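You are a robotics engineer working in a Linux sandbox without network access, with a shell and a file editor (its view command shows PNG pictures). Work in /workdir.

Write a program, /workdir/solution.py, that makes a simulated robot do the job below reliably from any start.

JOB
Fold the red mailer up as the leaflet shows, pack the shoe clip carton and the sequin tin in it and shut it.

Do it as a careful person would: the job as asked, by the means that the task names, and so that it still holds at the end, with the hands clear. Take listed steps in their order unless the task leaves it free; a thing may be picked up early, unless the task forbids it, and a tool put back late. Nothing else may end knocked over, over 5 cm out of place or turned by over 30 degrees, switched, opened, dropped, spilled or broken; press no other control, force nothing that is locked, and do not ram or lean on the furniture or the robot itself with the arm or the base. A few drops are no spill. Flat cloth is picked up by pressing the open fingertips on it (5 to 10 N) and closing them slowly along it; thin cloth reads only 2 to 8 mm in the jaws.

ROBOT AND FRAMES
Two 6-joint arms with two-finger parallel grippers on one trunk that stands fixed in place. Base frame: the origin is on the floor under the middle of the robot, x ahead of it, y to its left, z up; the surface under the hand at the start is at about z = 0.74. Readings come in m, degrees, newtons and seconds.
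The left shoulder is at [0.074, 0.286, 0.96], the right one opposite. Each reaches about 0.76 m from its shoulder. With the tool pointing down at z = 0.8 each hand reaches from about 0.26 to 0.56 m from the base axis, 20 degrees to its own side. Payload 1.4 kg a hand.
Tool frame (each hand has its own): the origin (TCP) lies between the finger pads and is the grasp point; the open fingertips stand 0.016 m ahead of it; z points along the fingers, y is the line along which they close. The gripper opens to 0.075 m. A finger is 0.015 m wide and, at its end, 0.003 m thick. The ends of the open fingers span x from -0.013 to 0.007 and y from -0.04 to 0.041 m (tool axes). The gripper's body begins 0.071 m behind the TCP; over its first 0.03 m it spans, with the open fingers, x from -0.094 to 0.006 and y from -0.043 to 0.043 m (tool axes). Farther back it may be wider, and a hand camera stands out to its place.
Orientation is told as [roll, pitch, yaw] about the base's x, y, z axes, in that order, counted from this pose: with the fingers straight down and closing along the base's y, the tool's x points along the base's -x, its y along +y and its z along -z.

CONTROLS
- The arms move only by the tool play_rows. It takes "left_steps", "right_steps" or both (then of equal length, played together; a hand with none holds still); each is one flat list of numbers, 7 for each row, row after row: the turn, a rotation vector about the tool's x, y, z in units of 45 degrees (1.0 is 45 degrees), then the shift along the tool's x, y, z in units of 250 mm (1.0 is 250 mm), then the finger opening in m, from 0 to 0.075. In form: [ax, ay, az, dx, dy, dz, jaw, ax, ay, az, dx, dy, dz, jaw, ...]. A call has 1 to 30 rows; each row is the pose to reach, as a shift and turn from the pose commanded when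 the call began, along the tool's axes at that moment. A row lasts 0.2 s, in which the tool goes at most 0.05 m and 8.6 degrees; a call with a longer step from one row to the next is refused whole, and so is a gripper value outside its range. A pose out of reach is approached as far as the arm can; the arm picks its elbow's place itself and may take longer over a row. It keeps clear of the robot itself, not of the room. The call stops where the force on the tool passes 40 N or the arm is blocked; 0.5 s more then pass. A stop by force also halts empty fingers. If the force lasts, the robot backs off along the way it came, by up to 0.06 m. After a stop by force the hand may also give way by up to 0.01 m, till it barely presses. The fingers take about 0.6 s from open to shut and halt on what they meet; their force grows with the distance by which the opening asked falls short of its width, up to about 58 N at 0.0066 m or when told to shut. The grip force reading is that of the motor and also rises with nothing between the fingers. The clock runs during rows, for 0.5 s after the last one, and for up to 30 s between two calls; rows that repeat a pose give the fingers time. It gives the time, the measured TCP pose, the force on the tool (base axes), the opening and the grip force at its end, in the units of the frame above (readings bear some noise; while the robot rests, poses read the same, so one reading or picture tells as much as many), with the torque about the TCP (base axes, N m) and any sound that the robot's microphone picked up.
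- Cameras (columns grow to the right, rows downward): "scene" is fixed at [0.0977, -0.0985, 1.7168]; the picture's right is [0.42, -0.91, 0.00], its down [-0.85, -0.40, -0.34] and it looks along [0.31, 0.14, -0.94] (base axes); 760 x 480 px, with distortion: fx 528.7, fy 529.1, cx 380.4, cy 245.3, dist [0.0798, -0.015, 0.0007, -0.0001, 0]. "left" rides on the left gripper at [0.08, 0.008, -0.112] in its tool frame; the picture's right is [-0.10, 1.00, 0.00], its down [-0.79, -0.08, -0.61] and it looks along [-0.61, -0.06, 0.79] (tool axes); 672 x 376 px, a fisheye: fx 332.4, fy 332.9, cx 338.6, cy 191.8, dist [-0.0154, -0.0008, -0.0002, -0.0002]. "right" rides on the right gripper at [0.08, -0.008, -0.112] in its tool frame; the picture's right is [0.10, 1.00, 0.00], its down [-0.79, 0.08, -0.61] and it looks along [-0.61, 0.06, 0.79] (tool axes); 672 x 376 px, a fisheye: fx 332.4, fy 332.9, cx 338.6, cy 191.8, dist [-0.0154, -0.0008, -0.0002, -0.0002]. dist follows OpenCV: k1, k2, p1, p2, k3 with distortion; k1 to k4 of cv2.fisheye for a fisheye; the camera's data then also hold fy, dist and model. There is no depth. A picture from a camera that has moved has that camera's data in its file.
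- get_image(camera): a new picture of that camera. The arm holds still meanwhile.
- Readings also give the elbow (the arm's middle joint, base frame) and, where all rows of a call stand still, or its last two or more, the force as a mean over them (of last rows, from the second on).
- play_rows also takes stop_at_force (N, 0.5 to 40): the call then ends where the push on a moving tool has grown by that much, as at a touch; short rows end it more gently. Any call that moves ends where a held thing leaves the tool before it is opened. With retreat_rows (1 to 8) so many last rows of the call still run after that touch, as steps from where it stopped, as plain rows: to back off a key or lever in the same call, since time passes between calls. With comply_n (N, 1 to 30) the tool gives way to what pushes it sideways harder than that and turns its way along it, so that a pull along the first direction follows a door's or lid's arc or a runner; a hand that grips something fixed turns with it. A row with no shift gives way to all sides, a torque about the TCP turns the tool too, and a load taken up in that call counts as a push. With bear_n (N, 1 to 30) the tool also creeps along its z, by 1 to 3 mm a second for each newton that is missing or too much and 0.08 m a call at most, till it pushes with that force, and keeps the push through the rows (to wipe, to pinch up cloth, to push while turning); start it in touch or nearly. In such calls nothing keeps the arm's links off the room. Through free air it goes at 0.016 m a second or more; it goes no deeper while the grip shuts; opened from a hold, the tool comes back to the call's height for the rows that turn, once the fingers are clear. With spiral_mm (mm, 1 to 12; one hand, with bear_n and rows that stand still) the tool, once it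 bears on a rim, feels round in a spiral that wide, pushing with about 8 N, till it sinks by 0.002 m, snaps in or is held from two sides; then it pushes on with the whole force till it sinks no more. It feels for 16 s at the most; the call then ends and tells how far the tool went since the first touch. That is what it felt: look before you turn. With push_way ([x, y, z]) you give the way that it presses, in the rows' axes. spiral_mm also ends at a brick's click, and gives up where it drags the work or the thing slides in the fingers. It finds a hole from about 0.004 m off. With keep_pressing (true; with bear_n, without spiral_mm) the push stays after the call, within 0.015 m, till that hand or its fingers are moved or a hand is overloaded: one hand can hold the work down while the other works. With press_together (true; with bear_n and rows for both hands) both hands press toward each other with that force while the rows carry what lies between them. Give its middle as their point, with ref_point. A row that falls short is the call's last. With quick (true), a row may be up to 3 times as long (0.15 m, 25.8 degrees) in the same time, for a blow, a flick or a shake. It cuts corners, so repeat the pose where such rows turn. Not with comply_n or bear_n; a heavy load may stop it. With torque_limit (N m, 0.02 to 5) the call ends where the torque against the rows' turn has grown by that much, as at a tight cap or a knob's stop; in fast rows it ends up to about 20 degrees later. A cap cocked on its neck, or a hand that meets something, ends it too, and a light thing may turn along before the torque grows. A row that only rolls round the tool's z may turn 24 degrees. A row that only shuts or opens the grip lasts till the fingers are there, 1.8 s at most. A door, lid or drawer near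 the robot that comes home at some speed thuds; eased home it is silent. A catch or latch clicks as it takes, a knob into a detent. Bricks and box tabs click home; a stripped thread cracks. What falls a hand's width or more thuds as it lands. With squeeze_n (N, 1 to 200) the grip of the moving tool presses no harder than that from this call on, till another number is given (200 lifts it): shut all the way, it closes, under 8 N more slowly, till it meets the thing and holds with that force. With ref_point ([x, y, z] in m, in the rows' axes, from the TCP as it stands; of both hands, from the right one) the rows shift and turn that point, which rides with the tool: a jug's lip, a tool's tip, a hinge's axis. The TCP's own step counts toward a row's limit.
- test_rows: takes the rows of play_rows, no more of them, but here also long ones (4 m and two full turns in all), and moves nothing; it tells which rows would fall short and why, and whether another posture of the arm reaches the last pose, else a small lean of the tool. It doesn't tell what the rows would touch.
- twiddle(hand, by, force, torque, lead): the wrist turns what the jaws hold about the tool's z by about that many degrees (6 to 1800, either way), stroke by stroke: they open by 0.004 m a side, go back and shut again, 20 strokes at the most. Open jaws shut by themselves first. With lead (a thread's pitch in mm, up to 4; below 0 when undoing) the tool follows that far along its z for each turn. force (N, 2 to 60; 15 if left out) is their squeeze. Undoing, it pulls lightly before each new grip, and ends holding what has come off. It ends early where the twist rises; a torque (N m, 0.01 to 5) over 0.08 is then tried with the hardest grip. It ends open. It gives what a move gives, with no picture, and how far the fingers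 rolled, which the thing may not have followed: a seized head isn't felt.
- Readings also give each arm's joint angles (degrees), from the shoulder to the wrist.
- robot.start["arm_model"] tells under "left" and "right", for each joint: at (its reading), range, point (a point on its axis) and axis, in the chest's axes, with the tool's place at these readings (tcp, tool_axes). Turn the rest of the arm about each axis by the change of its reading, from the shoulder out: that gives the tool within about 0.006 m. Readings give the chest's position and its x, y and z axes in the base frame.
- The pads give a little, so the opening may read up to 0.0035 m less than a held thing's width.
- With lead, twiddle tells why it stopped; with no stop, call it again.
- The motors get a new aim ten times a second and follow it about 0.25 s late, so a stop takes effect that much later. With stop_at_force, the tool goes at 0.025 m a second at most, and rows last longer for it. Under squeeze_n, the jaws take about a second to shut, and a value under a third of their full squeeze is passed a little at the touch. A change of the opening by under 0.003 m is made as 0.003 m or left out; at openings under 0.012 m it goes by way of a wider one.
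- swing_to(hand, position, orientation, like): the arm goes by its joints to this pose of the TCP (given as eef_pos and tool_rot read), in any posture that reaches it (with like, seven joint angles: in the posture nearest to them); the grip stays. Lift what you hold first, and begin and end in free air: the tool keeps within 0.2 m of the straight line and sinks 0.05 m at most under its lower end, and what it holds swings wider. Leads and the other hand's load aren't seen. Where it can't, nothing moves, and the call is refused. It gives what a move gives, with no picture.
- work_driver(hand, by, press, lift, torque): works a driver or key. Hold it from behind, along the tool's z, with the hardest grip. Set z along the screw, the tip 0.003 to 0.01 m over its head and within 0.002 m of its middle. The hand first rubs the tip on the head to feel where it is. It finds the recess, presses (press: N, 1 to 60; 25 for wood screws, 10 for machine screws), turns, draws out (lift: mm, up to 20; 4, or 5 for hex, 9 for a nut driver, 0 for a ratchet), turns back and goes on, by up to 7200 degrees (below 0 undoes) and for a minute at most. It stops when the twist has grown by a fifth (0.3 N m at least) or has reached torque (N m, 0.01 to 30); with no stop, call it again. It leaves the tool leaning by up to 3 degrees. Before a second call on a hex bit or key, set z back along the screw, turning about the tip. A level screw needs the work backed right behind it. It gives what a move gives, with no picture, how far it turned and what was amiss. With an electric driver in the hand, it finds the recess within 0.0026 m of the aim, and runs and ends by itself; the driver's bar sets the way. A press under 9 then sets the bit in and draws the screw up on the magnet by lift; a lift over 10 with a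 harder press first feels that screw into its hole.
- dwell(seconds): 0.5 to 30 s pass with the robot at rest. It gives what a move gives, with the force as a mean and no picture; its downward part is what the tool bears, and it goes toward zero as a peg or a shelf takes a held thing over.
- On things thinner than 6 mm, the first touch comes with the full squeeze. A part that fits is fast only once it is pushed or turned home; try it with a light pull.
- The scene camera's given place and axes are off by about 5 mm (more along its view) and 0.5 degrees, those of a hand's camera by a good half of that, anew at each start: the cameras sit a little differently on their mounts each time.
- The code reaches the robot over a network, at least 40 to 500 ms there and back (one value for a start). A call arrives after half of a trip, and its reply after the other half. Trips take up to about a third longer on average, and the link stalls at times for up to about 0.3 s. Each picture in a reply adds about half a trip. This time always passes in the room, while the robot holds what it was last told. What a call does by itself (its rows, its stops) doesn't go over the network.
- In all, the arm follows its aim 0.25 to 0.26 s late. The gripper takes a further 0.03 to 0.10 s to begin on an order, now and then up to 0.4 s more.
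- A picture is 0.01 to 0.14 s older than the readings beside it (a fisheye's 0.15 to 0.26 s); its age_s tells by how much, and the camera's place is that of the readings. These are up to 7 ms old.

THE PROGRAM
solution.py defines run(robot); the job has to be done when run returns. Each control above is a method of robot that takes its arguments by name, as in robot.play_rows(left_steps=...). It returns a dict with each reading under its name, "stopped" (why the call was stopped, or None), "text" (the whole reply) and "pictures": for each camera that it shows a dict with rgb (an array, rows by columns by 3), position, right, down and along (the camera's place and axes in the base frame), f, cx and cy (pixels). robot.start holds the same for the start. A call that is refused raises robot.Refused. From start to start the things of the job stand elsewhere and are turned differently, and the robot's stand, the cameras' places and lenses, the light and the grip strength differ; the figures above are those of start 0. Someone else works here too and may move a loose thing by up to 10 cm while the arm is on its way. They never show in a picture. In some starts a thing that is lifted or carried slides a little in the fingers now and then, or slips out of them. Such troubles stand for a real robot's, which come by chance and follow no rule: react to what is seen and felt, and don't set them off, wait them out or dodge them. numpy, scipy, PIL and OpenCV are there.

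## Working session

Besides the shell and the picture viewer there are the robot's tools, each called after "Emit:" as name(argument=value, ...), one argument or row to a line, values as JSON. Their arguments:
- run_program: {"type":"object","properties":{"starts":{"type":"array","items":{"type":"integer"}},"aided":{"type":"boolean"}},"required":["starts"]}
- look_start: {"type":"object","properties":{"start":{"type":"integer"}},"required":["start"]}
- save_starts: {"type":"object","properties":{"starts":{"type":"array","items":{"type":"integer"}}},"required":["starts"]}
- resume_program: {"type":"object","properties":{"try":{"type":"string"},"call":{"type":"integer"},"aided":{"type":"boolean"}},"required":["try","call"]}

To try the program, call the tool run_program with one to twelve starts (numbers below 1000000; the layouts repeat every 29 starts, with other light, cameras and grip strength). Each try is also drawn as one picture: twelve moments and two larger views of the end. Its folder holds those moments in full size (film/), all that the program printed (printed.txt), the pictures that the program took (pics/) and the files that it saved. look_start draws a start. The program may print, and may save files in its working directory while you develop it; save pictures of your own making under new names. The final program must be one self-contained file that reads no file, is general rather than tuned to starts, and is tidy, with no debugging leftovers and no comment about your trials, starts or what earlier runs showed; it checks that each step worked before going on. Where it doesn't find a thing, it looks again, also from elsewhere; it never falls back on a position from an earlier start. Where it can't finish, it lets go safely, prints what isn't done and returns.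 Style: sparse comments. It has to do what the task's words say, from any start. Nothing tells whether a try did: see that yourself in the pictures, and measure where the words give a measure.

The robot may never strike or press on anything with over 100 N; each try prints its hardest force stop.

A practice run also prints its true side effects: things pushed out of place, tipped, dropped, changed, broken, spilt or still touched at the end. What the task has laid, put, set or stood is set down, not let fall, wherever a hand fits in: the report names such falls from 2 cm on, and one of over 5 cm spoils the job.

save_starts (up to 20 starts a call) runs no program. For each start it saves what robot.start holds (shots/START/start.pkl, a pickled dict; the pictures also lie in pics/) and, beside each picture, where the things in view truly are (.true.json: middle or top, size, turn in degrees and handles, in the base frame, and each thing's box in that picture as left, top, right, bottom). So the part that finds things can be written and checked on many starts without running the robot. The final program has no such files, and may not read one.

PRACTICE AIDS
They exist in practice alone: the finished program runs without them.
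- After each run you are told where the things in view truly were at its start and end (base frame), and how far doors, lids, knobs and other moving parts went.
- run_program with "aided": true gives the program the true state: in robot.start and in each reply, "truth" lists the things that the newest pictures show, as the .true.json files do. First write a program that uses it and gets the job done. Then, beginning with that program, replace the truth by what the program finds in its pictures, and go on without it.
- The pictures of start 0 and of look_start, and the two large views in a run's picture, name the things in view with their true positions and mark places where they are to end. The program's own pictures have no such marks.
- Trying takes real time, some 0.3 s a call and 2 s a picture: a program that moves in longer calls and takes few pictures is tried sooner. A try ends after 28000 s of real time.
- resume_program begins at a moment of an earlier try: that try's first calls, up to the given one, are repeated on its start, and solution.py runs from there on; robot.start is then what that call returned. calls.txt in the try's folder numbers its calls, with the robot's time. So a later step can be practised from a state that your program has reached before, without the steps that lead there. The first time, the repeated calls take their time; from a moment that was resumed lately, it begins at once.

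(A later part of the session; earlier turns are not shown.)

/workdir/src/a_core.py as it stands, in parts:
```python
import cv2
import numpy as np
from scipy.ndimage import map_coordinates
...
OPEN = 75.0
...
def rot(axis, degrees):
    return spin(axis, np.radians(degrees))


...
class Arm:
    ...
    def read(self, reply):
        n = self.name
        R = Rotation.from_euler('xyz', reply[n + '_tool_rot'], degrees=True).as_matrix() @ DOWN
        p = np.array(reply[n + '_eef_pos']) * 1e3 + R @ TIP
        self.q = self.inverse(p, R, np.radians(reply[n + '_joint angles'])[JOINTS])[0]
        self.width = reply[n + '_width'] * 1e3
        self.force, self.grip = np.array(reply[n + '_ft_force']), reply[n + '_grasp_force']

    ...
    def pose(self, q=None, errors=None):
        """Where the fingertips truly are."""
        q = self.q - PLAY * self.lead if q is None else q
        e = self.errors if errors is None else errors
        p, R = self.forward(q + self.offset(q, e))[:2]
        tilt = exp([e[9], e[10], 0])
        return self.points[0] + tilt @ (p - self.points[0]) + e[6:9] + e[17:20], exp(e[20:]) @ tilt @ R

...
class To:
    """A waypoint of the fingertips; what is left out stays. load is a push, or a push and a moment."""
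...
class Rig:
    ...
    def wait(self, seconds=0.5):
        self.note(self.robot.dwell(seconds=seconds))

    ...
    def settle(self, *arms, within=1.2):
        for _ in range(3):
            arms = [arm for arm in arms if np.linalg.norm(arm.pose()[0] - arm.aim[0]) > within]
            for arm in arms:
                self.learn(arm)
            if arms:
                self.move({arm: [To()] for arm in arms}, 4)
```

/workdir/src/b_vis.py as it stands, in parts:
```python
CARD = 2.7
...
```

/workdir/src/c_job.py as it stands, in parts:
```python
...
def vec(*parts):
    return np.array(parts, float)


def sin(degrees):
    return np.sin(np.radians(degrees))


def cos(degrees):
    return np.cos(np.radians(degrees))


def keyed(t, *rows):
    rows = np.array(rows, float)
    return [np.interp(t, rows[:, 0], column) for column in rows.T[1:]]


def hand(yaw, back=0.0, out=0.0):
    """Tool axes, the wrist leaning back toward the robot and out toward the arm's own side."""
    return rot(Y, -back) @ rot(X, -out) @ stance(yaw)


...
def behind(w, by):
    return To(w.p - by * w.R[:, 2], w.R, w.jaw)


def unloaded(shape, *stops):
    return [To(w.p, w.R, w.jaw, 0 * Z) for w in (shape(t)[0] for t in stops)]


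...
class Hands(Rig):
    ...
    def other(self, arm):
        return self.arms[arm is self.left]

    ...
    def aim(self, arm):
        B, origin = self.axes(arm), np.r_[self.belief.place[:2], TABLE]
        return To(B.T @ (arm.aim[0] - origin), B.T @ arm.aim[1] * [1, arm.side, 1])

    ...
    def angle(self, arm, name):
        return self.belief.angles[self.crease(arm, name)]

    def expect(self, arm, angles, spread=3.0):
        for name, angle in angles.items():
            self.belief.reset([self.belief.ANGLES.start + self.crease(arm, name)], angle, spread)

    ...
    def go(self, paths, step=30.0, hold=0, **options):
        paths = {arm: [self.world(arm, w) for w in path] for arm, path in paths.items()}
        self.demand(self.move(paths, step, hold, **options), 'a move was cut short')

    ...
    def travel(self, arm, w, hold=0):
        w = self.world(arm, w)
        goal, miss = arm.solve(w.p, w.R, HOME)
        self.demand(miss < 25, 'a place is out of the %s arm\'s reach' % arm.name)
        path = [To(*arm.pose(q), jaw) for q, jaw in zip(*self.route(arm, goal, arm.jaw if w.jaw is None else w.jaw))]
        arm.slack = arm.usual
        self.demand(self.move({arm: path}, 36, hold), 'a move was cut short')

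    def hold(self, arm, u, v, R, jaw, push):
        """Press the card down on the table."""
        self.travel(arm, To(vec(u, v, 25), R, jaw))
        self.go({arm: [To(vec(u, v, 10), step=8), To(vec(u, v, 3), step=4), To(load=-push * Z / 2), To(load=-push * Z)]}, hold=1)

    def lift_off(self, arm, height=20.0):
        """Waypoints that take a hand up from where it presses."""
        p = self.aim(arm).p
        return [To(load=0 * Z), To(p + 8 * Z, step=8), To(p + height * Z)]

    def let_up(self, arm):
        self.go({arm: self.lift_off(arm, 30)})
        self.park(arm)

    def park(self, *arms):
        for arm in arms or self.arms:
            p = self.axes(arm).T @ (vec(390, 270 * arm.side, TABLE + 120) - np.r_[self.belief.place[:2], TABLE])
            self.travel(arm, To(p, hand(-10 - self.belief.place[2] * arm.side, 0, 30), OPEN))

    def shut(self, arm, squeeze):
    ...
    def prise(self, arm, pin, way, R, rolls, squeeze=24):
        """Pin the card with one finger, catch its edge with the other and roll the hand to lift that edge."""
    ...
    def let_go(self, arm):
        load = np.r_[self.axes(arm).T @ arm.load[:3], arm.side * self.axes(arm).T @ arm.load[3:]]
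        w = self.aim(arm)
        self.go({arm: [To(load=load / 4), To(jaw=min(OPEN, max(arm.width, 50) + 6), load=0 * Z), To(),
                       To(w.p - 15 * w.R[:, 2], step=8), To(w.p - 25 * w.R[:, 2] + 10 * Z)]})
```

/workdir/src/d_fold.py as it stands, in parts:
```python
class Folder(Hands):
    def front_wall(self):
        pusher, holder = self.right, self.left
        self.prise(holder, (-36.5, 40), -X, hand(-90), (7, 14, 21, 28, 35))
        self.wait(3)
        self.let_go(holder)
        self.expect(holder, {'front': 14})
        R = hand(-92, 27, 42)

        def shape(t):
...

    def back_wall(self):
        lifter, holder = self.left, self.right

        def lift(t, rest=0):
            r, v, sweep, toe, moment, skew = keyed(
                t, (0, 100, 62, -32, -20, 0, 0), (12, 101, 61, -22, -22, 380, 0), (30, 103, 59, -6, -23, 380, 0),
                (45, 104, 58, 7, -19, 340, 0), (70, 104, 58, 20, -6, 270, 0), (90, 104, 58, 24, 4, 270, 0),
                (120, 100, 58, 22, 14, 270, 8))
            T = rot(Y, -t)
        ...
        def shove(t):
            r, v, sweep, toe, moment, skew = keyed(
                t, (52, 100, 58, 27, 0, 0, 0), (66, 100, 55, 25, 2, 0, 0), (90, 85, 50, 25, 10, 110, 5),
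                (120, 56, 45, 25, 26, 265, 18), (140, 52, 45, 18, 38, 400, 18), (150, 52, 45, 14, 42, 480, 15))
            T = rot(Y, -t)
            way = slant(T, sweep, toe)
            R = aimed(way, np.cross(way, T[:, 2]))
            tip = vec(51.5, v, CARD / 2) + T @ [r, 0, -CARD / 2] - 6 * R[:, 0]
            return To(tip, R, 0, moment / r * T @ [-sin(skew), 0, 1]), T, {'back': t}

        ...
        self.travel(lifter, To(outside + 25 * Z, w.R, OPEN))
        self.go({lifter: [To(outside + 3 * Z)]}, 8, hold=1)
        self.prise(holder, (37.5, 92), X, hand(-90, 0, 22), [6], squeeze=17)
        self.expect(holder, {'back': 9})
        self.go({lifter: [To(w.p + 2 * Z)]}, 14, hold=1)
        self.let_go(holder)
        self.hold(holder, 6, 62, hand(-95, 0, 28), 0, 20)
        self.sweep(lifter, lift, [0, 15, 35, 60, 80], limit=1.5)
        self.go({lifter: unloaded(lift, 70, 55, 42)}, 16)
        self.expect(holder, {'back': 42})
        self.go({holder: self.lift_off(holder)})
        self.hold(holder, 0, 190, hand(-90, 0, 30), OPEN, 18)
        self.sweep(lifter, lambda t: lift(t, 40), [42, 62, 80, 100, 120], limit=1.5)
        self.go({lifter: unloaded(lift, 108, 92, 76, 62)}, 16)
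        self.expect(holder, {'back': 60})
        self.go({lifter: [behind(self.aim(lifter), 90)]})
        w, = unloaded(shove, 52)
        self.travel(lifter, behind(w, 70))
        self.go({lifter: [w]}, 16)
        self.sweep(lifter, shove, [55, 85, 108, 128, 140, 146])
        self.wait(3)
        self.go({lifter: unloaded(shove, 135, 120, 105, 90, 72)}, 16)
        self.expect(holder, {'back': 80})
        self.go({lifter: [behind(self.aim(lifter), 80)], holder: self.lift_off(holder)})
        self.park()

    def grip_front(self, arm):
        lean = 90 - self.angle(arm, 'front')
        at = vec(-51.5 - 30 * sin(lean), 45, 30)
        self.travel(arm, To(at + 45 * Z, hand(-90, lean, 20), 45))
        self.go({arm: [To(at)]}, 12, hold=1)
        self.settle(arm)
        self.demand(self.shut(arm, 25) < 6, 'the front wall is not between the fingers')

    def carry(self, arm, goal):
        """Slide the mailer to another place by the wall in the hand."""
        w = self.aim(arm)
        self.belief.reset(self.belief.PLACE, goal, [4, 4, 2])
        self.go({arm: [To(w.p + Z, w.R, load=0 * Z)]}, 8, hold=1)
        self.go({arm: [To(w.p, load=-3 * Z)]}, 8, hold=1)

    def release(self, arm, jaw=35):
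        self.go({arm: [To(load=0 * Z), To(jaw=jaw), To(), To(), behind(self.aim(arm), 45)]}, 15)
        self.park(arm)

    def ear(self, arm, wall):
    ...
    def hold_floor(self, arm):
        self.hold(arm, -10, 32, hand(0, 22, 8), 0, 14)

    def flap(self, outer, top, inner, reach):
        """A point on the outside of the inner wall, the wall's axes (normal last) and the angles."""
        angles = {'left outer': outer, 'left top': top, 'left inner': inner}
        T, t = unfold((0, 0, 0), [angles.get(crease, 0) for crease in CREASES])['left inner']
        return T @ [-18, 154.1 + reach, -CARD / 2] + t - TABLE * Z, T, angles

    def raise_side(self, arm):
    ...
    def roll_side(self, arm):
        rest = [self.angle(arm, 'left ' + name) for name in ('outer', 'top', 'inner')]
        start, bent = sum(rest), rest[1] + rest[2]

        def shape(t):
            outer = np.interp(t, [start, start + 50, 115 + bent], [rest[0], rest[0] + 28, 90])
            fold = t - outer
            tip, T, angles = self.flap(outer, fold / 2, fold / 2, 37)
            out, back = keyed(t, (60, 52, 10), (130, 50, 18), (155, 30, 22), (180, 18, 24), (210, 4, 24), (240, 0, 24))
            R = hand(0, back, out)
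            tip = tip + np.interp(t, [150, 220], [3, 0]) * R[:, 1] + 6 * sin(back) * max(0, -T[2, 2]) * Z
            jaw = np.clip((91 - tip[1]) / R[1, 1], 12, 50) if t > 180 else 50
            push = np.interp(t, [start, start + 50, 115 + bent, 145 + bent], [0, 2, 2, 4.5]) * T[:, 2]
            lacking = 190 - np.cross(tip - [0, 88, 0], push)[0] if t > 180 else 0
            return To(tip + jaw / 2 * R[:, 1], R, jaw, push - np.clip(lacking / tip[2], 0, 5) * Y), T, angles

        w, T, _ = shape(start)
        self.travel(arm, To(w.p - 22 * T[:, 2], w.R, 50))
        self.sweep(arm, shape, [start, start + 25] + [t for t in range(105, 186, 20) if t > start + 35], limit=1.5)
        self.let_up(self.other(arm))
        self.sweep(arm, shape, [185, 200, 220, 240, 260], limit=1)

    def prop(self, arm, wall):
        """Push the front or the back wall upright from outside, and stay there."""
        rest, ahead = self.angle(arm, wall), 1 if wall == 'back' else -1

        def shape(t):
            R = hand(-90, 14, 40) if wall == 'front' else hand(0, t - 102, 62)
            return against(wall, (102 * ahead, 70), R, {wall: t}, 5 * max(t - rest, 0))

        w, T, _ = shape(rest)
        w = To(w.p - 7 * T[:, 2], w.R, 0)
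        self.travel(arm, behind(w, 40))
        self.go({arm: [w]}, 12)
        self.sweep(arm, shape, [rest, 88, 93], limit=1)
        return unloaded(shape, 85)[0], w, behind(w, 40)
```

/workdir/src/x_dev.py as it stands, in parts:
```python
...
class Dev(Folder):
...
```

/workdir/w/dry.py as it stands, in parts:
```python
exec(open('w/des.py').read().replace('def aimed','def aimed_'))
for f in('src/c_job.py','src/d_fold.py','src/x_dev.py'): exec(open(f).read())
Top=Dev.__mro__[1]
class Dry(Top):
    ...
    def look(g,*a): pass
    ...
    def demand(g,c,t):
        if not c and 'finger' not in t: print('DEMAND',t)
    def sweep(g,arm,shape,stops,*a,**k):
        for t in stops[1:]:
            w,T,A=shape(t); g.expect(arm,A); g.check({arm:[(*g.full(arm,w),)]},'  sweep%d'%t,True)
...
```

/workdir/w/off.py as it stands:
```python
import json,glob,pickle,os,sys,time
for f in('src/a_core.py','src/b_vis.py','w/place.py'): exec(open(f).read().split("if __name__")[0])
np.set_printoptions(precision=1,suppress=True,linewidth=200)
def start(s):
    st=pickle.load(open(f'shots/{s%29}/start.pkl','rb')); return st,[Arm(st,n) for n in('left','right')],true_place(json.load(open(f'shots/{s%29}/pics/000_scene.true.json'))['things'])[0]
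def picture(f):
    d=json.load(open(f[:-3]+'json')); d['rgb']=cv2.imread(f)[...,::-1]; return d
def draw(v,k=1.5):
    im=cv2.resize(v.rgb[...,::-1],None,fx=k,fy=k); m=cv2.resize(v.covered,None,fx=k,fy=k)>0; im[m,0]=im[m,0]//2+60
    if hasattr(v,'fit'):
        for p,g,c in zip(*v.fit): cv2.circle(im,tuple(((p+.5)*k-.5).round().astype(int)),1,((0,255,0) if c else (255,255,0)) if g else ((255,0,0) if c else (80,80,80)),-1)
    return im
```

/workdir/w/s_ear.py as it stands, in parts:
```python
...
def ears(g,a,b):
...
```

```bash
cd /workdir && python - <<'EOF'
s=open('src/d_fold.py').read()
a=s.index('    def front_wall(self):'); b=s.index('    def back_wall(self):')
s=s[:a]+'''    def push_front(self, t, rest):
        R = hand(-92, 27, 42)
        r, over, jaw = keyed(t, (70, 58.5, 13, 50), (100, 47, 0, 50), (140, 47, 0, 16))
        moment, skew = keyed(t, (rest, 0, 35), (rest + 22, 380 if rest < 25 else 130, 25), (max(rest + 30, 70), 270, 8),
                             (100, 270, 0), (150, 270, -20), (175, 330, 0))
        T = rot(Y, t)
        edge = vec(-51.5, 55, CARD / 2) + T @ [-r, 0, -CARD / 2]
        tip = edge + min(over, max(edge[2] - 11, 0) / -R[2, 2]) * R[:, 2]
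        return To(tip + jaw / 2 * R[:, 1], R, jaw, moment / r * T @ [sin(skew) / cos(skew), 0, 1]), T, {'front': t}

    def raise_front(self):
        pusher, holder = self.right, self.left
        self.prise(holder, (-36.5, 40), -X, hand(-90), (7, 14, 21, 28, 35))
        self.wait(3)
        self.let_go(holder)
        self.expect(holder, {'front': 14})
        self.hold(holder, 12, 15, hand(-30, -16, 38), 0, 20)
        w = self.push_front(14, 14)[0]
        self.travel(pusher, To(w.p + [0, 10, 45], w.R, OPEN), hold=2)
        self.look(pusher)
        rest = self.angle(pusher, 'front')
        shape = partial(self.push_front, rest=rest)
        w, = unloaded(shape, rest)
        self.go({pusher: [To(w.p + [-12, 0, 25], jaw=50), To(w.p + [-10, 0, 0], step=5)]})
        self.settle(pusher)
        self.sweep(pusher, shape, [rest, 25, 38, 55, 72, 88])
        self.go({pusher: unloaded(shape, 75, 55, 36)}, 12)
        self.expect(holder, {'front': 46})
        self.go({pusher: [behind(self.aim(pusher), 40)], holder: self.lift_off(holder)})
        self.park()

    def crease_front(self):
        pusher, holder = self.right, self.left
        self.hold(holder, 0, 190, hand(-90, 0, 30), OPEN, 18)
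        rest = self.angle(pusher, 'front')
        shape = partial(self.push_front, rest=rest)
        w, = unloaded(shape, rest - 10)
        self.travel(pusher, behind(w, 35))
        self.go({pusher: [w]}, 10)
        self.sweep(pusher, shape, [rest, 78, 102, 125, 145, 162, 176])
        self.wait(2)
        self.go({pusher: unloaded(shape, 165, 145, 125, 105, 85)}, 12)
        self.expect(holder, {'front': 100})
        self.go({pusher: [behind(self.aim(pusher), 50)], holder: self.lift_off(holder)})
        self.park()

'''+s[b:]
s=s.replace("(140, 52, 45, 18, 38, 400, 18), (150, 52, 45, 14, 42, 480, 15))","(140, 52, 45, 18, 38, 400, 18), (150, 52, 45, 14, 42, 480, 15),\n                (176, 52, 45, 0, 48, 560, 0))")
s=s.replace("[55, 85, 108, 128, 140, 146])\n        self.wait(3)\n        self.go({lifter: unloaded(shove, 135, 120, 105, 90, 72)}, 16)\n        self.expect(holder, {'back': 80})",
"[55, 85, 108, 128, 145, 162, 176])\n        self.wait(2)\n        self.go({lifter: unloaded(shove, 160, 140, 120, 105, 85)}, 16)\n        self.expect(holder, {'back': 98})")
s=s.replace("lean = 90 - self.angle(arm, 'front')","lean = max(90 - self.angle(arm, 'front'), 0)")
open('src/d_fold.py','w').write(s)
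s=open('src/a_core.py').read()
s=s.replace("import cv2\n","from functools import partial\n\nimport cv2\n",1); open('src/a_core.py','w').write(s)
EOF
grep -n "exec\|^import\|^from" w/des.py | head; cat > w/d19.py <<'EOF'
exec(open('w/dry.py').read())
g=Dry((392,0,15))
g.raise_front(); print('--'); g.back_wall(); print('--'); g.expect(g.L,{'front':42}); g.crease_front(); print('--'); g.grip_front(g.R)
EOF
python w/d19.py | grep -v tip-; cat runs/043_start9/printed.txt | tail -8
```

```text
1:exec(open('w/off.py').read())
let_go:215 l ext42@[-53 40 48] J12(4)@[-53 40 48]
  route raise_front:22 r n22 t0.1 room 64..-7..-7
raise_front:27 r body-22@[-97 51 48]
  sweep25 r body-7 fr5
  sweep38 r body-1 fr5
  sweep55 r body10 fr6
  sweep72 r fr6
  sweep88 r fr6
raise_front:32 r body-11@[-87 72 64]
  route park:169 r n23 t0.1 room 5..5..55
--
back_wall:78 l J10(4)@[127 101 42] table8@[127 101 42]
  sweep15 l lid7 lw0
  sweep35 l lw0
  sweep60 l lid1 tu7 lw0
  sweep80 l lid1 tu3 lw0
  sweep62 l lid1 tu6 lw0
  sweep80 l lid1 tu3 lw0
  sweep100 l lid7 lw3
  sweep120 l body-1 lw5
  sweep85 l lid4 lw4
--
  route crease_front:41 r n24 t0.1 room 61..-8..-8
crease_front:42 r body-9@[-84 61 50]
  sweep78 r fr6
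--
#43 78 x[-1.7  0.4 -2. ] F[-7.2 -2.   1.3] |r[-39 -48  61] e[ -9  -3 -10] |l[12 15  3] e[18 -5  5] | fr=31 ba=6 box(418 28 19) z6 t6 stops so far: 2, the hardest at 43 N
#44 102 x[-1.6  1.6 -1.6] F[-5.3 -0.   0.8] |r[-21 -54  59] e[-3 -8 -5] |l[12 15  3] e[22 -6  6] | fr=37 ba=5 box(432 31 26) z5 t5 stops so far: 2, the hardest at 43 N
#45 125 x[-2.  2. -2.] F[-4.9  0.5 -1.8] |r[ -4 -54  52] e[ 1 -8 -5] |l[12 15  3] e[22 -5  5] | fr=35 ba=3 box(448 43 32) z3 t3 stops so far: 2, the hardest at 43 N
#46 142 x[-1.4  2.  -2. ] F[-3.1  0.4 -3.4] |r[  7 -54  43] e[10 -6  2] |l[12 15  3] e[22 -4  5] | fr=33 ba=2 box(459 56 38) z2 t2 stops so far: 2, the hardest at 43 N
#47 150 x[-0.5  2.  -2. ] F[-1.7 -0.4 -4.3] |r[ 11 -54  38] e[11 -4  4] |l[12 15  3] e[21 -3  4] | fr=30 ba=2 box(463 62 40) z2 t2 stops so far: 2, the hardest at 43 N
#49 w | fr=30 ba=2 box(463 63 40) z2 t2 stops so far: 2, the hardest at 43 N
#50 rest |r[-42 -47  60] e[-1  0 -1] | fr=16 box(462 63 40) stops so far: 2, the hardest at 43 N
#53 front done | fr=16 box(462 63 40) stops so far: 2, the hardest at 43 Nstops so far: 2, the hardest at 43 N
```

```bash
cd /workdir && grep -n "def body" -A12 w/des.py w/off.py w/kin.py 2>/dev/null | head -30; sed -i 's/R = hand(-92, 27, 42)/R = hand(-92, 21, 48)/; s/\[42, 62, 80, 100, 120\]/[42, 62, 80, 98, 114]/; s/unloaded(lift, 108, 92, 76, 62)/unloaded(lift, 104, 90, 74, 58)/' src/d_fold.py && for p in 392,0,15 395,0,20 395,-20,15; do echo == $p; sed -i "s/^g=Dry.*/g=Dry(($p))/" w/d19.py; python w/d19.py | grep -v "tip-\|lw[0-9]*$\| fr[0-9]$"; done
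```

```text
w/des.py:54:def body(a,q):
w/des.py-55-    nm,A,B,r=caps(a,q,0); pts=np.r_[A[:-1],B]; rr=np.r_[r[:-1],r]
w/des.py-56-    return (pts[:,0]-rr-np.where(np.abs(pts[:,1])<140,188,174)).min()
w/des.py-57-def aimed(d,n):
w/des.py-58-    z=np.array(d,float)/np.linalg.norm(d); y=n-(n@z)*z; y/=np.linalg.norm(y); return np.c_[np.cross(y,z),y,z]
w/des.py-59-def nmax(a,q): return np.radians(18)/np.abs(a.torques(q,np.r_[0,0,-1.,0,0,0])/STIFFNESS).max()
== 392,0,15
let_go:215 l ext42@[-53 40 48] J12(4)@[-53 40 48]
raise_front:27 r body2@[-96 51 46]
--
back_wall:78 l J10(4)@[127 101 42] table8@[127 101 42]
--
--
== 395,0,20
let_go:215 l ext46@[-53 40 48]
--
back_wall:78 l J3(4)@[127 101 42] table8@[127 101 42]
prise:202 r ext48@[75 92 41]
--
--
== 395,-20,15
prise:209 l ext39
let_go:215 l ext28@[-53 40 48] J9(4)@[-53 40 48]
raise_front:27 r body5@[-96 51 46]
--
back_wall:78 l J9(4)@[127 101 42] table8@[127 101 42]
--
--
```

```bash
cd /workdir && tail -n 12 w/e35.py w/e36.py w/e37.py; head -3 runs/043_start9/printed.txt; ls runs/043_start9/state_2*; head -5 runs/048_start9/printed.txt; grep -l STATE runs/04*/solution.py | head -3
```

```text
==> w/e35.py <==
def ears(g,a,b):
    H=hand(-90,0,25); g.go({b:[To(V(0,110,110),H,45)]+press(0,50,H,14,h=70,jaw=45),a:[To(V(40,215,90),rod(50,95),0)]},hold=1); sync(g); g.show('held',b)
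    for wall in'back','front':
        A=g.robot.now(); e0=A[CREASES.index('%s %s ear'%(a.name,wall))]; s=ear_shape(wall,A,e0); w,T=s(e0); w.load*=0; w.p-=8*T[:,2]
        g.go({a:[To(w.p-60*w.R[:,2],w.R)]}); g.go({a:[w]},10); g.show('at',a)
        g.along(a,s,[e0,30,60,90,120,145],limit=1); g.wait(2); g.show('w',a)
        g.go({a:lslack(s,130,110,90,70)+[To(slack(s,70).p-60*slack(s,70).R[:,2])]},14); g.show('off')
    g.move({b:lift_off(b,70)}); park(g); g.look(None,0); g.show('ears done')
def run(robot):
    g=Dev(robot); L,R=g.arms; sync(g)
    drag(g,(415,0,0),170,hand(-90,0,15)); park(g); g.sight(L,R,None)
    ears(g,L,R)

==> w/e36.py <==
def run(robot):
    g=Dev(robot); L,R=g.arms; g.quiet=False
    g.carry(R,(432,0,0)); g.look(L)
    g.ear(L,'back'); g.ear(L,'front'); g.park(L); g.look(L); g.release(R); g.look(None)
    g.quiet=True; g.grip_front(L); g.carry(L,(432,0,0)); g.look(R)
    g.ear(R,'back'); g.ear(R,'front'); g.park(R); g.release(L); g.look(L,R,None)

==> w/e37.py <==
                p=vec(rng.uniform(340,540),a.side*rng.uniform(170,300),TABLE+rng.uniform(70,130)); Rt=stance(a.side*rng.uniform(-90,20),rng.uniform(0,55),a.side*rng.uniform(70,120))
                q,m=a.solve(p,Rt,HOME)
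                if m<1 and np.minimum(q-a.limits[:,0],a.limits[:,1]-q).min()>.25 and q[2]>.7 and a.balls(q,75)[:-12,0].min()>250 and (a.balls(q,75)[:,1]*a.side).min()>70 and a.balls(q,75)[:,2].min()>TABLE+60: break
            goal[a]=q
        if not g.play({a:[(a.sent+(goal[a]-a.sent)*f,75) for f in np.linspace(0,1,12)[1:]] for a in g.arms},{}): print('short',i); [g.anchor(a) for a in g.arms]; continue
        s={a:rng.choice([-1,1],6) for a in g.arms}
        for k in 1,-1,1:
            q0={a:a.q for a in g.arms}
            g.play({a:[(a.sent+k*s[a]*np.radians([2.5,5,4,5,5,5])*f,75) for f in (.2,.4,.6,.8,1)] for a in g.arms},{})
            q1={a:a.q for a in g.arms}; g.wait()
            for a in g.arms: out.append((a.side,k*s[a],q0[a],q1[a],a.q,a.sent))
    pickle.dump((out,[a.__dict__ for a in g.arms]),open('fr.pkl','wb'))
[ 2.  -8.8 -0.1]
#23 drag |l[-25 102   3] e[17 11 -1] |r[  24 -129    3] e[-21   7   1] |  box(388 20 4) 
#24 drag |l[-46  87   3] e[17 10 -1] |r[  43 -132    3] e[-26   4   1] |  box(388 12 10) 
runs/043_start9/state_23.pkl
runs/043_start9/state_24.pkl
runs/043_start9/state_25.pkl
runs/043_start9/state_26.pkl
#40 ready |r[-93 -51  23] e[-4  0 -4] |l[12 15  3] e[-3  4 -6] | fr=14 box(392 10 13) 
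#41 under |r[-85 -51  23] e[-3  1 -2] | fr=14 box(392 10 13) 
#42 25 x[ 2.  2. -2.] F[ 5.9  2.9 -0.3] |r[-79 -46  28] e[ 2 -3  4] |l[12 15  3] e[-3  4 -6] | fr=29 box(392 10 13) 
#43 38 x[ 1.1  1.7 -2. ] F[2.8 1.3 3.4] |r[-72 -46  40] e[16  3 11] |l[12 15  3] e[-3  4 -6] | fr=56 box(392 10 13) 
#44 55 x[-1.   0.4 -2. ] F[-3.2 -1.3  3.3] |r[-60 -46  52] e[4 3 2] |l[12 15  3] e[-3  4 -6] | fr=58 box(392 10 13) 
runs/040_start9/solution.py
runs/041_start9/solution.py
runs/042_start9/solution.py
```

```bash
cd /workdir && python - <<'EOF'
s=open('src/d_fold.py').read()
s=s.replace("""            lacking = 190 - np.cross(tip - [0, 88, 0], push)[0] if t > 180 else 0
            return To(tip + jaw / 2 * R[:, 1], R, jaw, push - np.clip(lacking / tip[2], 0, 5) * Y), T, angles
""","""            return To(tip + jaw / 2 * R[:, 1], R, jaw, push if t < 180 else -4 * Z), T, angles
""")
s=s.replace("self.sweep(arm, shape, [185, 200, 220, 240, 260], limit=1)","self.sweep(arm, shape, [185, 220, 260], limit=0)")
a=s.index('    def prop(self')
s=s[:a]+'''    def ears(self, arm):
        holder = self.other(arm)
        self.grip_front(holder)
        self.carry(holder, (432, 0, 0))
        for wall in 'back', 'front':
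            self.look(arm)
            self.ear(arm, wall)
        self.park(arm)
        self.release(holder)
        self.look(arm)

    def side(self, arm):
        self.prise(arm, (-28, 137.5), Y, hand(0, 18, 0), (7, 14, 21, 28, 35), 15)
        self.wait(2)
        self.let_go(arm)
        self.park(arm)
        self.look(arm)
        self.hold_floor(self.other(arm))
        self.raise_side(arm)
        self.look(arm)
        self.roll_side(arm)
        print(self.shut(arm, 30))
        self.go({arm: [To(load=0 * Z), To(jaw=40), To(), To(), behind(self.aim(arm), 50)]}, 15)
        self.park(arm)
        self.look(arm)
'''
open('src/d_fold.py','w').write(s)
EOF
cat > w/e40.py <<'EOF'
def run(robot):
    g=Dev(robot); L,R=g.arms
    for a in g.arms: a.aim=a.pose()
    g.go({a:g.lift_off(a,50) for a in g.arms}); g.park(); g.look(L,R,None)
    g.raise_front(); g.back_wall(); g.look(R); g.crease_front(); g.look(L)
    g.ears(L); g.ears(R)
    g.side(R); g.side(L); g.look(None)
EOF
./mk w/e40.py 043 26
```

```text
(no output)
```

Emit:
resume_program(
  try="runs/043_start9",
  call=26,
  aided=true,
)

```text
start 9: the program crashed; ended at 330 s after 119 calls; force stops 0; side effects: mailer front is still touched; mailer left roll is still touched; picture: runs/061_start9/film.png
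truly, at the start (base frame, m): red mailer middle [0.381, 0.036, 0.741], turned -85.0 degrees; shoe clip carton middle [0.395, -0.337, 0.748], turned -159.0 degrees; red mailer inside top [0.385, 0.037, 0.743], turned -85.0 degrees; sequin tin middle [0.462, 0.338, 0.748], turned -87.0 degrees; red mailer right front ear middle [0.311, -0.078, 0.741], turned to -0.0 degrees (shut 90.0, open 0.0); red mailer right outer wall middle [0.391, -0.081, 0.741], turned to -0.0 degrees (shut 90.0, open 0.0); red mailer right wall top middle [0.394, -0.114, 0.741], turned to -0.0 degrees (shut 90.0, open 0.0); red mailer front wall middle [0.301, 0.029, 0.741], turned to 0.0 degrees (shut 90.0, open 0.0); red mailer right inner wall middle [0.397, -0.146, 0.741], turned to -0.0 degrees (shut 90.0, open 0.0); red mailer right back ear middle [0.47, -0.064, 0.741], turned to 0.0 degrees (shut 90.0, open 0.0); red mailer left front ear middle [0.293, 0.137, 0.741], turned to -0.0 degrees (shut 90.0, open 0.0); red mailer left outer wall middle [0.371, 0.154, 0.741], turned to -0.0 degrees (shut 90.0, open 0.0); red mailer left wall top middle [0.368, 0.187, 0.741], turned to -0.0 degrees (shut 90.0, open 0.0); red mailer left inner wall middle [0.365, 0.219, 0.741], turned to -0.0 degrees (shut 90.0, open 0.0); red mailer back wall middle [0.462, 0.043, 0.741], turned to -0.0 degrees (shut 90.0, open 0.0); red mailer left back ear middle [0.451, 0.15, 0.741], turned to 0.0 degrees (shut 90.0, open 0.0)
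truly, at the end (base frame, m): red mailer middle [0.416, -0.037, 0.741], turned -46.0 degrees; shoe clip carton middle [0.395, -0.337, 0.748], turned -159.0 degrees; red mailer inside top [0.418, -0.034, 0.743], turned -46.0 degrees; sequin tin middle [0.462, 0.338, 0.748], turned -87.0 degrees; red mailer left wall top middle [0.31, 0.071, 0.742], turned to -0.4 degrees (shut 90.0, open 0.0); red mailer left inner wall middle [0.288, 0.094, 0.742], turned to 0.5 degrees (shut 90.0, open 0.0); red mailer front wall middle [0.36, -0.091, 0.755], turned to 28.2 degrees (shut 90.0, open 0.0); red mailer left outer wall middle [0.333, 0.048, 0.742], turned to 0.0 degrees (shut 90.0, open 0.0); red mailer left front ear middle [0.286, -0.013, 0.755], turned to 0.0 degrees (shut 90.0, open 0.0); red mailer left back ear middle [0.386, 0.084, 0.767], turned to -0.1 degrees (shut 90.0, open 0.0); red mailer back wall middle [0.461, 0.007, 0.769], turned to 66.5 degrees (shut 90.0, open 0.0); red mailer right front ear middle [0.436, -0.167, 0.755], turned to 1.1 degrees (shut 90.0, open 0.0); red mailer left lid wing middle [0.415, 0.1, 0.842], turned to 1.6 degrees (shut 90.0, open 0.0); red mailer right outer wall middle [0.498, -0.121, 0.742], turned to 0.0 degrees (shut 90.0, open 0.0); red mailer lid middle [0.484, 0.03, 0.841], turned to -0.2 degrees (shut 90.0, open 0.0); red mailer right back ear middle [0.536, -0.07, 0.767], turned to -0.7 degrees (shut 90.0, open 0.0)
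truly, parts that move: red mailer right front ear turns from 90 (shut) to 0 (open) degrees: -0 at the start, -0 to 1.4 on the way, 1.1 at the end; red mailer right outer wall turns from 90 (shut) to 0 (open) degrees: -0 at the start, -0.3 to 5 on the way, 0 at the end; red mailer right wall top turns from 90 (shut) to 0 (open) degrees: -0 at the start, -0.7 to 0.4 on the way, -0.4 at the end; red mailer front wall turns from 90 (shut) to 0 (open) degrees: 0 at the start, 0 to 78.8 on the way, 28.2 at the end; red mailer right inner wall turns from 90 (shut) to 0 (open) degrees: -0 at the start, -0 to 0.7 on the way, 0.6 at the end; red mailer right back ear turns from 90 (shut) to 0 (open) degrees: 0 at the start, -0.8 to 3.3 on the way, -0.7 at the end; red mailer left front ear turns from 90 (shut) to 0 (open) degrees: -0 at the start, -0 to -0 on the way, 0 at the end; red mailer left outer wall turns from 90 (shut) to 0 (open) degrees: -0 at the start, -0.8 to 1.1 on the way, 0 at the end
117 sweep r[3 55 9]e[3 2 12] | fr40 box[427 41 39 0] 
#119 crease_front r[-33 50 59]e[1 1 0] | fr38 
#123 look [188 199] off[ 1.5 -7.  -0.2] |  
#126 grip_front r[-75 45 30]e[5 -1 6] | fr25 ba72 box[427 42 39 4] 
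#127 settle r[-75 45 30]e[5 -1 7] |  box[427 42 39 2] 
#128 settle r[-75 45 30]e[2 -1 2] |  box[426 40 39 10] 
#129 settle r[-75 45 30]e[0 0 0] |  box[425 38 39 15] 
#130 shut r[-75 45 30]e[-5 1 -3] | fr29 ba70 box[426 38 38 0] 
#132 carry r[-75 45 31]e[0 1 1] |  box[422 37 37 0] 
#133 carry r[-75 45 30]e[-10 6 -16] | fr26 box[419 33 36 18] 
#134 look [51 196] off[-1.8 -8.6  1.6] |  
#135 travel l[80 144 43]e[-3 1 0] w20.8 | lid0 
#137 sweep l[49 116 30]e[-12 -1 -1] | lbe3 box[408 17 41 17] 
#138 sweep l[31 111 28]e[-2 -11 9] | fr28 ba77 lbe5 box[406 -5 41 13] 
#139 sweep l[22 90 30]e[-3 -17 12] | ba73 lbe0 box[405 -29 45 0] 
#140 sweep l[28 72 32]e[0 -17 17] |  box[412 -33 42 0] 
#141 sweep l[37 59 30]e[3 -12 13] | ba66 lw2 box[415 -37 39 0] 
#143 ear l[12 135 39]e[0 3 -2] |  box[416 -37 44 0] 
#144 look [132 160] off[ 0.7 -4.4  0.6] |  
#145 travel l[-21 143 10]e[-1 0 -1] |  left hand out of reach, approached as far as the arm can: row 8 (row 8: the arm would meet the robot's body; short by 0.019 m and 
DEMAND a move was cut short dth: 0.0
right_grasp_force: 14.7
right_joint angles: [54.6, 35.8, 0.0, 141.6, -37.6, 112.0, -54.2]
right_elbow: [0.1609, -0.1581, 1.1739]
left joints allow a turn about the tool's z of: [20.0, 0.0]
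chest position: [0.0001, -0.0, 0.9601]
chest axes: [[1.0, 0.0, 0.0], [0.0, 1.0, 0.0], [0.0, 0.0, 1.0]]
Traceback (most recent call last):
  File "solution.py", line 1172, in run
    g.ears(L); g.ears(R)
    ~~~~~~^^^
  File "solution.py", line 1069, in ears
    self.ear(arm, wall)
    ~~~~~~~~^^^^^^^^^^^
  File "solution.py", line 1006, in ear
    self.travel(arm, behind(w, 35))
    ~~~~~~~~~~~^^^^^^^^^^^^^^^^^^^^
  File "solution.py", line 802, in travel
    self.demand(self.move({arm: path}, 36, hold), 'a move was cut short')
    ~~~~~~~~~~~^^^^^^^^^^^^^^^^^^^^^^^^^^^^^^^^^^^^^^^^^^^^^^^^^^^^^^^^^^
  File "solution.py", line 1166, in demand
    if 'short' in t or getattr(g,'strict',False): raise Failed(t)
                                                  ^^^^^^^^^^^^^^^
<run_path>.Failed: a move was cut short
```

```bash
cd /workdir; sed -n '1,/#123/p' runs/061_start9/printed.txt; grep -n "#3[0-9]\|#4[0-9]\|#5[0-5]" runs/048_start9/printed.txt | cut -c1-150
```

```text
#27 run l[-41 111 89]e[4 -5 2] r[27 132 86]e[2 -2 3] |  box[389 9 14 0] 
#32 look [355 358][341 370][403 413] off[ 1.2 -7.  -0.2] |  
#35 look [132 151] off[ 0.9 -7.4 -0. ] |  
#38 prise l[-72 40 1]e[-9 0 -1] w57.3 |  box[391 10 14 0] 
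#39 prise l[-72 40 6]e[-10 0 -1] w49.9 | fr11 
#40 prise l[-71 40 9]e[-9 0 0] w49.6 | fr17 
#41 prise l[-70 40 12]e[-7 1 1] w49.6 | fr24 
#42 prise l[-69 40 14]e[-6 1 1] w49.6 | fr31 
#43 prise l[-67 40 17]e[-5 1 1] w49.6 | fr38 
#45 let_go l[-53 40 48]e[2 -3 -1] | fr15 
#49 look [101 128] off[ 0.8 -6.5 -0.3] |  
#54 sweep r[-79 45 26]e[3 0 5] | fr29 
#55 sweep r[-72 45 38]e[12 -3 8] | fr50 
#56 sweep r[-60 45 50]e[4 -3 1] | fr57 
#57 sweep r[-45 45 58]e[-5 -2 -1] | fr64 
#58 sweep r[-30 51 59]e[-6 -6 2] | fr79 
#59 raise_front r[-73 45 36]e[-4 0 -1] | fr38 
#67 look [221 264] off[ 3.4 -7.3 -0.2] |  
#73 prise r[73 92 4]e[6 1 -2] w55.2 | ba2 box[393 10 14 0] 
#74 prise r[73 92 8]e[7 2 -3] w51.5 | ba9 
#75 back_wall l[158 51 41]e[-1 1 -2] | lw2 rbe2 ro2 box[394 10 13 2] 
#76 let_go r[70 101 41]e[2 -1 5] | ba1 box[390 12 12 4] 
#78 hold r[6 62 3]e[-3 2 2] | ba8 lw6 box[391 13 11 1] 
#79 sweep l[145 47 61]e[-5 -2 -1] | ba13 lw10 ro5 box[392 13 11 4] 
#80 sweep l[117 45 88]e[-4 0 -3] | ba31 lid2 lw15 
#81 sweep l[72 51 108]e[0 0 1] | ba61 lid5 lw9 rbe-1 ro1 box[391 13 11 0] 
#82 sweep l[34 57 111]e[5 2 -2] | ba74 lid3 lw3 box[388 13 13 0] 
#83 back_wall l[105 46 95]e[0 2 -1] | ba48 lw5 
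#84 back_wall r[6 62 23]e[1 -1 1] | ba39 box[378 4 17 2] 
#85 travel r[0 190 25]e[-2 0 -1] | lw4 
#86 hold r[0 190 3]e[0 0 3] |  box[376 3 18 2] 
#87 sweep l[68 52 108]e[-1 -1 2] | ba53 
#88 sweep l[34 57 111]e[-6 1 -2] | ba69 lid5 
#89 sweep l[1 60 105]e[-1 0 0] | ba84 box[376 3 18 0] 
#90 sweep l[-25 62 89]e[1 -1 1] | ba98 
#91 back_wall l[76 50 107]e[-1 1 -2] | ba52 lid2 
#92 back_wall l[71 136 135]e[4 3 0] | ro-0 
#94 travel l[139 120 100]e[-2 -1 -4] | ba44 
#96 sweep l[66 50 88]e[0 1 -1] | ba72 
#97 sweep l[38 45 67]e[-5 1 -5] | ba95 
#98 sweep l[24 42 47]e[-3 6 -8] | ba110 
#99 sweep l[13 41 35]e[-1 7 -10] | ba124 box[371 2 19 0] 
#100 sweep l[4 41 23]e[5 5 -3] | ba135 
#101 sweep l[0 41 10]e[10 1 3] |  
#103 back_wall l[66 50 88]e[1 1 -1] | ba76 
#105 travel l[60 261 120]e[0 -1 0] | fr37 
#107 look [307 318] off[ 3.4 -8.5 -0.7] |  
#112 sweep r[-39 47 59]e[11 -3 8] | fr70 box[384 8 24 4] 
#113 sweep r[-21 54 57]e[11 2 5] | fr67 li2 box[397 15 28 3] 
#114 sweep r[-12 55 46]e[5 4 0] w35.7 | fr65 box[403 19 30 0] 
#115 sweep r[-6 55 32]e[7 3 3] | fr60 ba74 box[415 28 34 0] 
#116 sweep r[0 55 20]e[2 3 4] | fr44 box[423 37 37 0] 
#117 sweep r[3 55 9]e[3 2 12] | fr40 box[427 41 39 0] 
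#119 crease_front r[-33 50 59]e[1 1 0] | fr38 
#123 look [188 199] off[ 1.5 -7.  -0.2] |  
1:#40 ready |r[-93 -51  23] e[-4  0 -4] |l[12 15  3] e[-3  4 -6] | fr=14 box(392 10 13) 
2:#41 under |r[-85 -51  23] e[-3  1 -2] | fr=14 box(392 10 13) 
3:#42 25 x[ 2.  2. -2.] F[ 5.9  2.9 -0.3] |r[-79 -46  28] e[ 2 -3  4] |l[12 15  3] e[-3  4 -6] | fr=29 box(392 10 13) 
4:#43 38 x[ 1.1  1.7 -2. ] F[2.8 1.3 3.4] |r[-72 -46  40] e[16  3 11] |l[12 15  3] e[-3  4 -6] | fr=56 box(392 10 13) 
5:#44 55 x[-1.   0.4 -2. ] F[-3.2 -1.3  3.3] |r[-60 -46  52] e[4 3 2] |l[12 15  3] e[-3  4 -6] | fr=58 box(392 10 13) 
6:#45 78 x[-2.  -1.  -1.7] F[ 0.1 -0.7  3.6] |r[-39 -48  61] e[-9  4 -5] |l[12 15  3] e[-3  4 -6] | fr=65 box(392 10 13) 
7:#46 102 x[-1.6 -1.5 -1.4] F[-0.2 -1.2  5.1] |r[-21 -54  59] e[1 5 4] |l[12 15  3] e[-2  4 -6] | fr=101 box(392 10 14) 
8:#47 125 x[-1.1 -0.7 -1.4] F[-0.4  0.4  6.7] |r[ -4 -54  52] e[ 6 -4  2] |l[12 15  3] e[-2  4 -6] | fr=130 box(392 10 14) 
9:#48 142 x[-0.8 -0.5  0.5] F[-1.6  0.9  9.9] |r[  7 -54  43] e[1 4 6] |l[12 15  3] e[-2  4 -6] | fr=139 lfe=-7 rfe=-7 box(392 10 14) 
10:#49 150 x[-0.8  0.1  2. ] F[-2.6  0.6 11.7] |r[ 11 -54  38] e[0 6 8] |l[12 15  3] e[-2  4 -6] | fr=143 lfe=-17 rfe=-17 box(392 10 14) 
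11:#51 w | fr=146 lfe=-27 rfe=-27 box(392 10 14) 
12:#52 rest |r[-42 -47  60] e[-1  0 -1] | fr=86 lfe=-11 rfe=-11 box(392 10 14) 
13:#55 front done | fr=86 lfe=-11 rfe=-11 box(392 10 14) 
```

```bash
cd /workdir && python - <<'EOF'
s=open('src/d_fold.py').read()
a=s.index('    def push_front(self'); b=s.index('    def back_wall(self):')
s=s[:a]+'''    def front_wall(self):
        pusher, holder = self.right, self.left
        self.prise(holder, (-36.5, 40), -X, hand(-90), (7, 14, 21, 28, 35))
        self.wait(3)
        self.let_go(holder)
        self.expect(holder, {'front': 14})
        R = hand(-92, 23, 46)

        def shape(t):
            r, over = keyed(t, (70, 58.5, 13), (100, 47, 0))
            moment, skew = keyed(t, (rest, 0, 35), (36, 380, 25), (70, 300, 8), (100, 270, 0), (135, 270, -15),
                                 (150, 420, -15))
            T = rot(Y, t)
            edge = vec(-51.5, 55, CARD / 2) + T @ [-r, 0, -CARD / 2]
            tip = edge + min(over, (edge[2] - 11) / -R[2, 2]) * R[:, 2]
            return To(tip + 25 * R[:, 1], R, 50, moment / r * T @ [sin(skew) / cos(skew), 0, 1]), T, {'front': t}

        self.hold(holder, 12, 15, hand(-30, -16, 38), 0, 20)
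        rest = self.angle(pusher, 'front')
        w, = unloaded(shape, rest)
        self.travel(pusher, To(w.p + [0, 10, 45], R, OPEN), hold=2)
        self.look(pusher)
        rest = self.angle(pusher, 'front')
        w, = unloaded(shape, rest)
        self.go({pusher: [To(w.p + [-11, 0, 22], jaw=50), To(w.p + [-10, 0, 0], step=5)]})
        self.settle(pusher)
        self.sweep(pusher, shape, [rest, 25, 38, 55, 78, 102, 125, 142, 150])
        self.wait(3)
        self.go({pusher: unloaded(shape, 140, 120, 100, 75)}, 12)
        self.expect(holder, {'front': 85})
        self.go({pusher: [behind(self.aim(pusher), 50)], holder: self.lift_off(holder)})
        self.park()

'''+s[b:]
s=s.replace("(150, 52, 45, 14, 42, 480, 15),\n                (176, 52, 45, 0, 48, 560, 0))","(150, 52, 45, 14, 42, 480, 15))")
s=s.replace("[55, 85, 108, 128, 145, 162, 176])\n        self.wait(2)\n        self.go({lifter: unloaded(shove, 160, 140, 120, 105, 85)}, 16)\n        self.expect(holder, {'back': 98})","[55, 85, 108, 128, 140, 146])\n        self.wait(2)\n        self.go({lifter: unloaded(shove, 135, 120, 105, 90, 72)}, 16)\n        self.expect(holder, {'back': 80})")
s=s.replace("unloaded(lift, 70, 55, 42)}, 16)\n        self.expect(holder, {'back': 42})","unloaded(lift, 70, 50, 28)}, 16)\n        self.expect(holder, {'back': 40})")
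s=s.replace("        self.sweep(lifter, lambda t: lift(t, 40), [42, 62","        self.look(None)\n        self.sweep(lifter, lambda t: lift(t, 40), [30, 62")
s=s.replace("""        self.let_up(self.other(arm))
        self.sweep(arm, shape, [185, 220, 260], limit=0)
""","""        self.sweep(arm, shape, [185, 220, 260], limit=0)
""")
s=s.replace("""        self.raise_side(arm)
        self.look(arm)
        self.roll_side(arm)
""","""        self.raise_side(arm)
        self.let_up(self.other(arm))
        self.look(arm)
        self.steady(self.other(arm))
        self.roll_side(arm)
""")
s=s.replace("    def flap(self","""    def steady(self, arm):
        \"\"\"Take the back wall by its ear and hold it upright.\"\"\"
        def shape(t, ear=90):
            T = rot(Y, 90 - t)
            at = vec(51.5, 85, CARD / 2) + T @ [-30 * sin(ear), 30 * cos(ear), 18]
            return To(at, T @ hand(0, 42, 0), load=np.interp(t, [80, 94], [0, -5]) * Z)

        rest = self.angle(arm, 'back')
        w = shape(rest, self.angle(arm, 'left back ear'))
        self.travel(arm, behind(To(w.p, w.R, 36), 55))
        self.go({arm: [To(w.p)]}, 12, hold=1)
        self.demand(1 < self.shut(arm, 20) < 6, 'the ear is not between the fingers')
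        self.go({arm: [shape(t) for t in np.linspace(rest, 94, 4)[1:]]}, 8, hold=1)
        self.expect(arm, {'back': 91, 'left back ear': 90})

    def flap(self""")
s=s.replace("""To(), To(), behind(self.aim(arm), 50)]}, 15)
        self.park(arm)
""","""To(), To(), behind(self.aim(arm), 50)]}, 15)
        self.park(arm)
        self.release(self.other(arm))
""")
open('src/d_fold.py','w').write(s)
EOF
cat > w/d19.py <<'EOF'
exec(open('w/dry.py').read())
for p in (430,0,0),(410,0,0):
  g=Dry(p,fr=85,ba=68,lfe=85,rfe=85,rbe=80,lbe=80,lo=35,lt=3,li=19)
  g.steady(g.R); g.roll_side(g.L); g.release(g.R); print('--')
g=Dry((392,0,15)); g.front_wall()
EOF
python w/d19.py | grep -v tip-
```

```text
  sweep145 l lw7
  sweep165 l tu7 lw8
  sweep220 l lfe6 lo4 lt4
  sweep260 l lfe2 lo1 lt3 li4
--
  sweep145 l lw7
  sweep165 l tu7 lw8
  sweep220 l lfe6 lo4 lt4
  sweep260 l lfe2 lo1 lt3 li4
--
let_go:215 l ext42@[-53 40 48] J12(4)@[-53 40 48]
front_wall:28 r body-5@[-95 51 43]
  sweep25 r body8 fr4
  sweep38 r fr4
  sweep55 r fr5
  sweep78 r fr5
  sweep102 r fr8
```

```bash
cd /workdir && cat > w/e41.py <<'EOF'
def run(robot):
    g=Dev(robot); L,R=g.arms
    g.let_up(R); g.side(L); g.look(None); g.side(R); g.look(None)
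EOF
./mk w/e41.py 060 221
```

```text
(no output)
```

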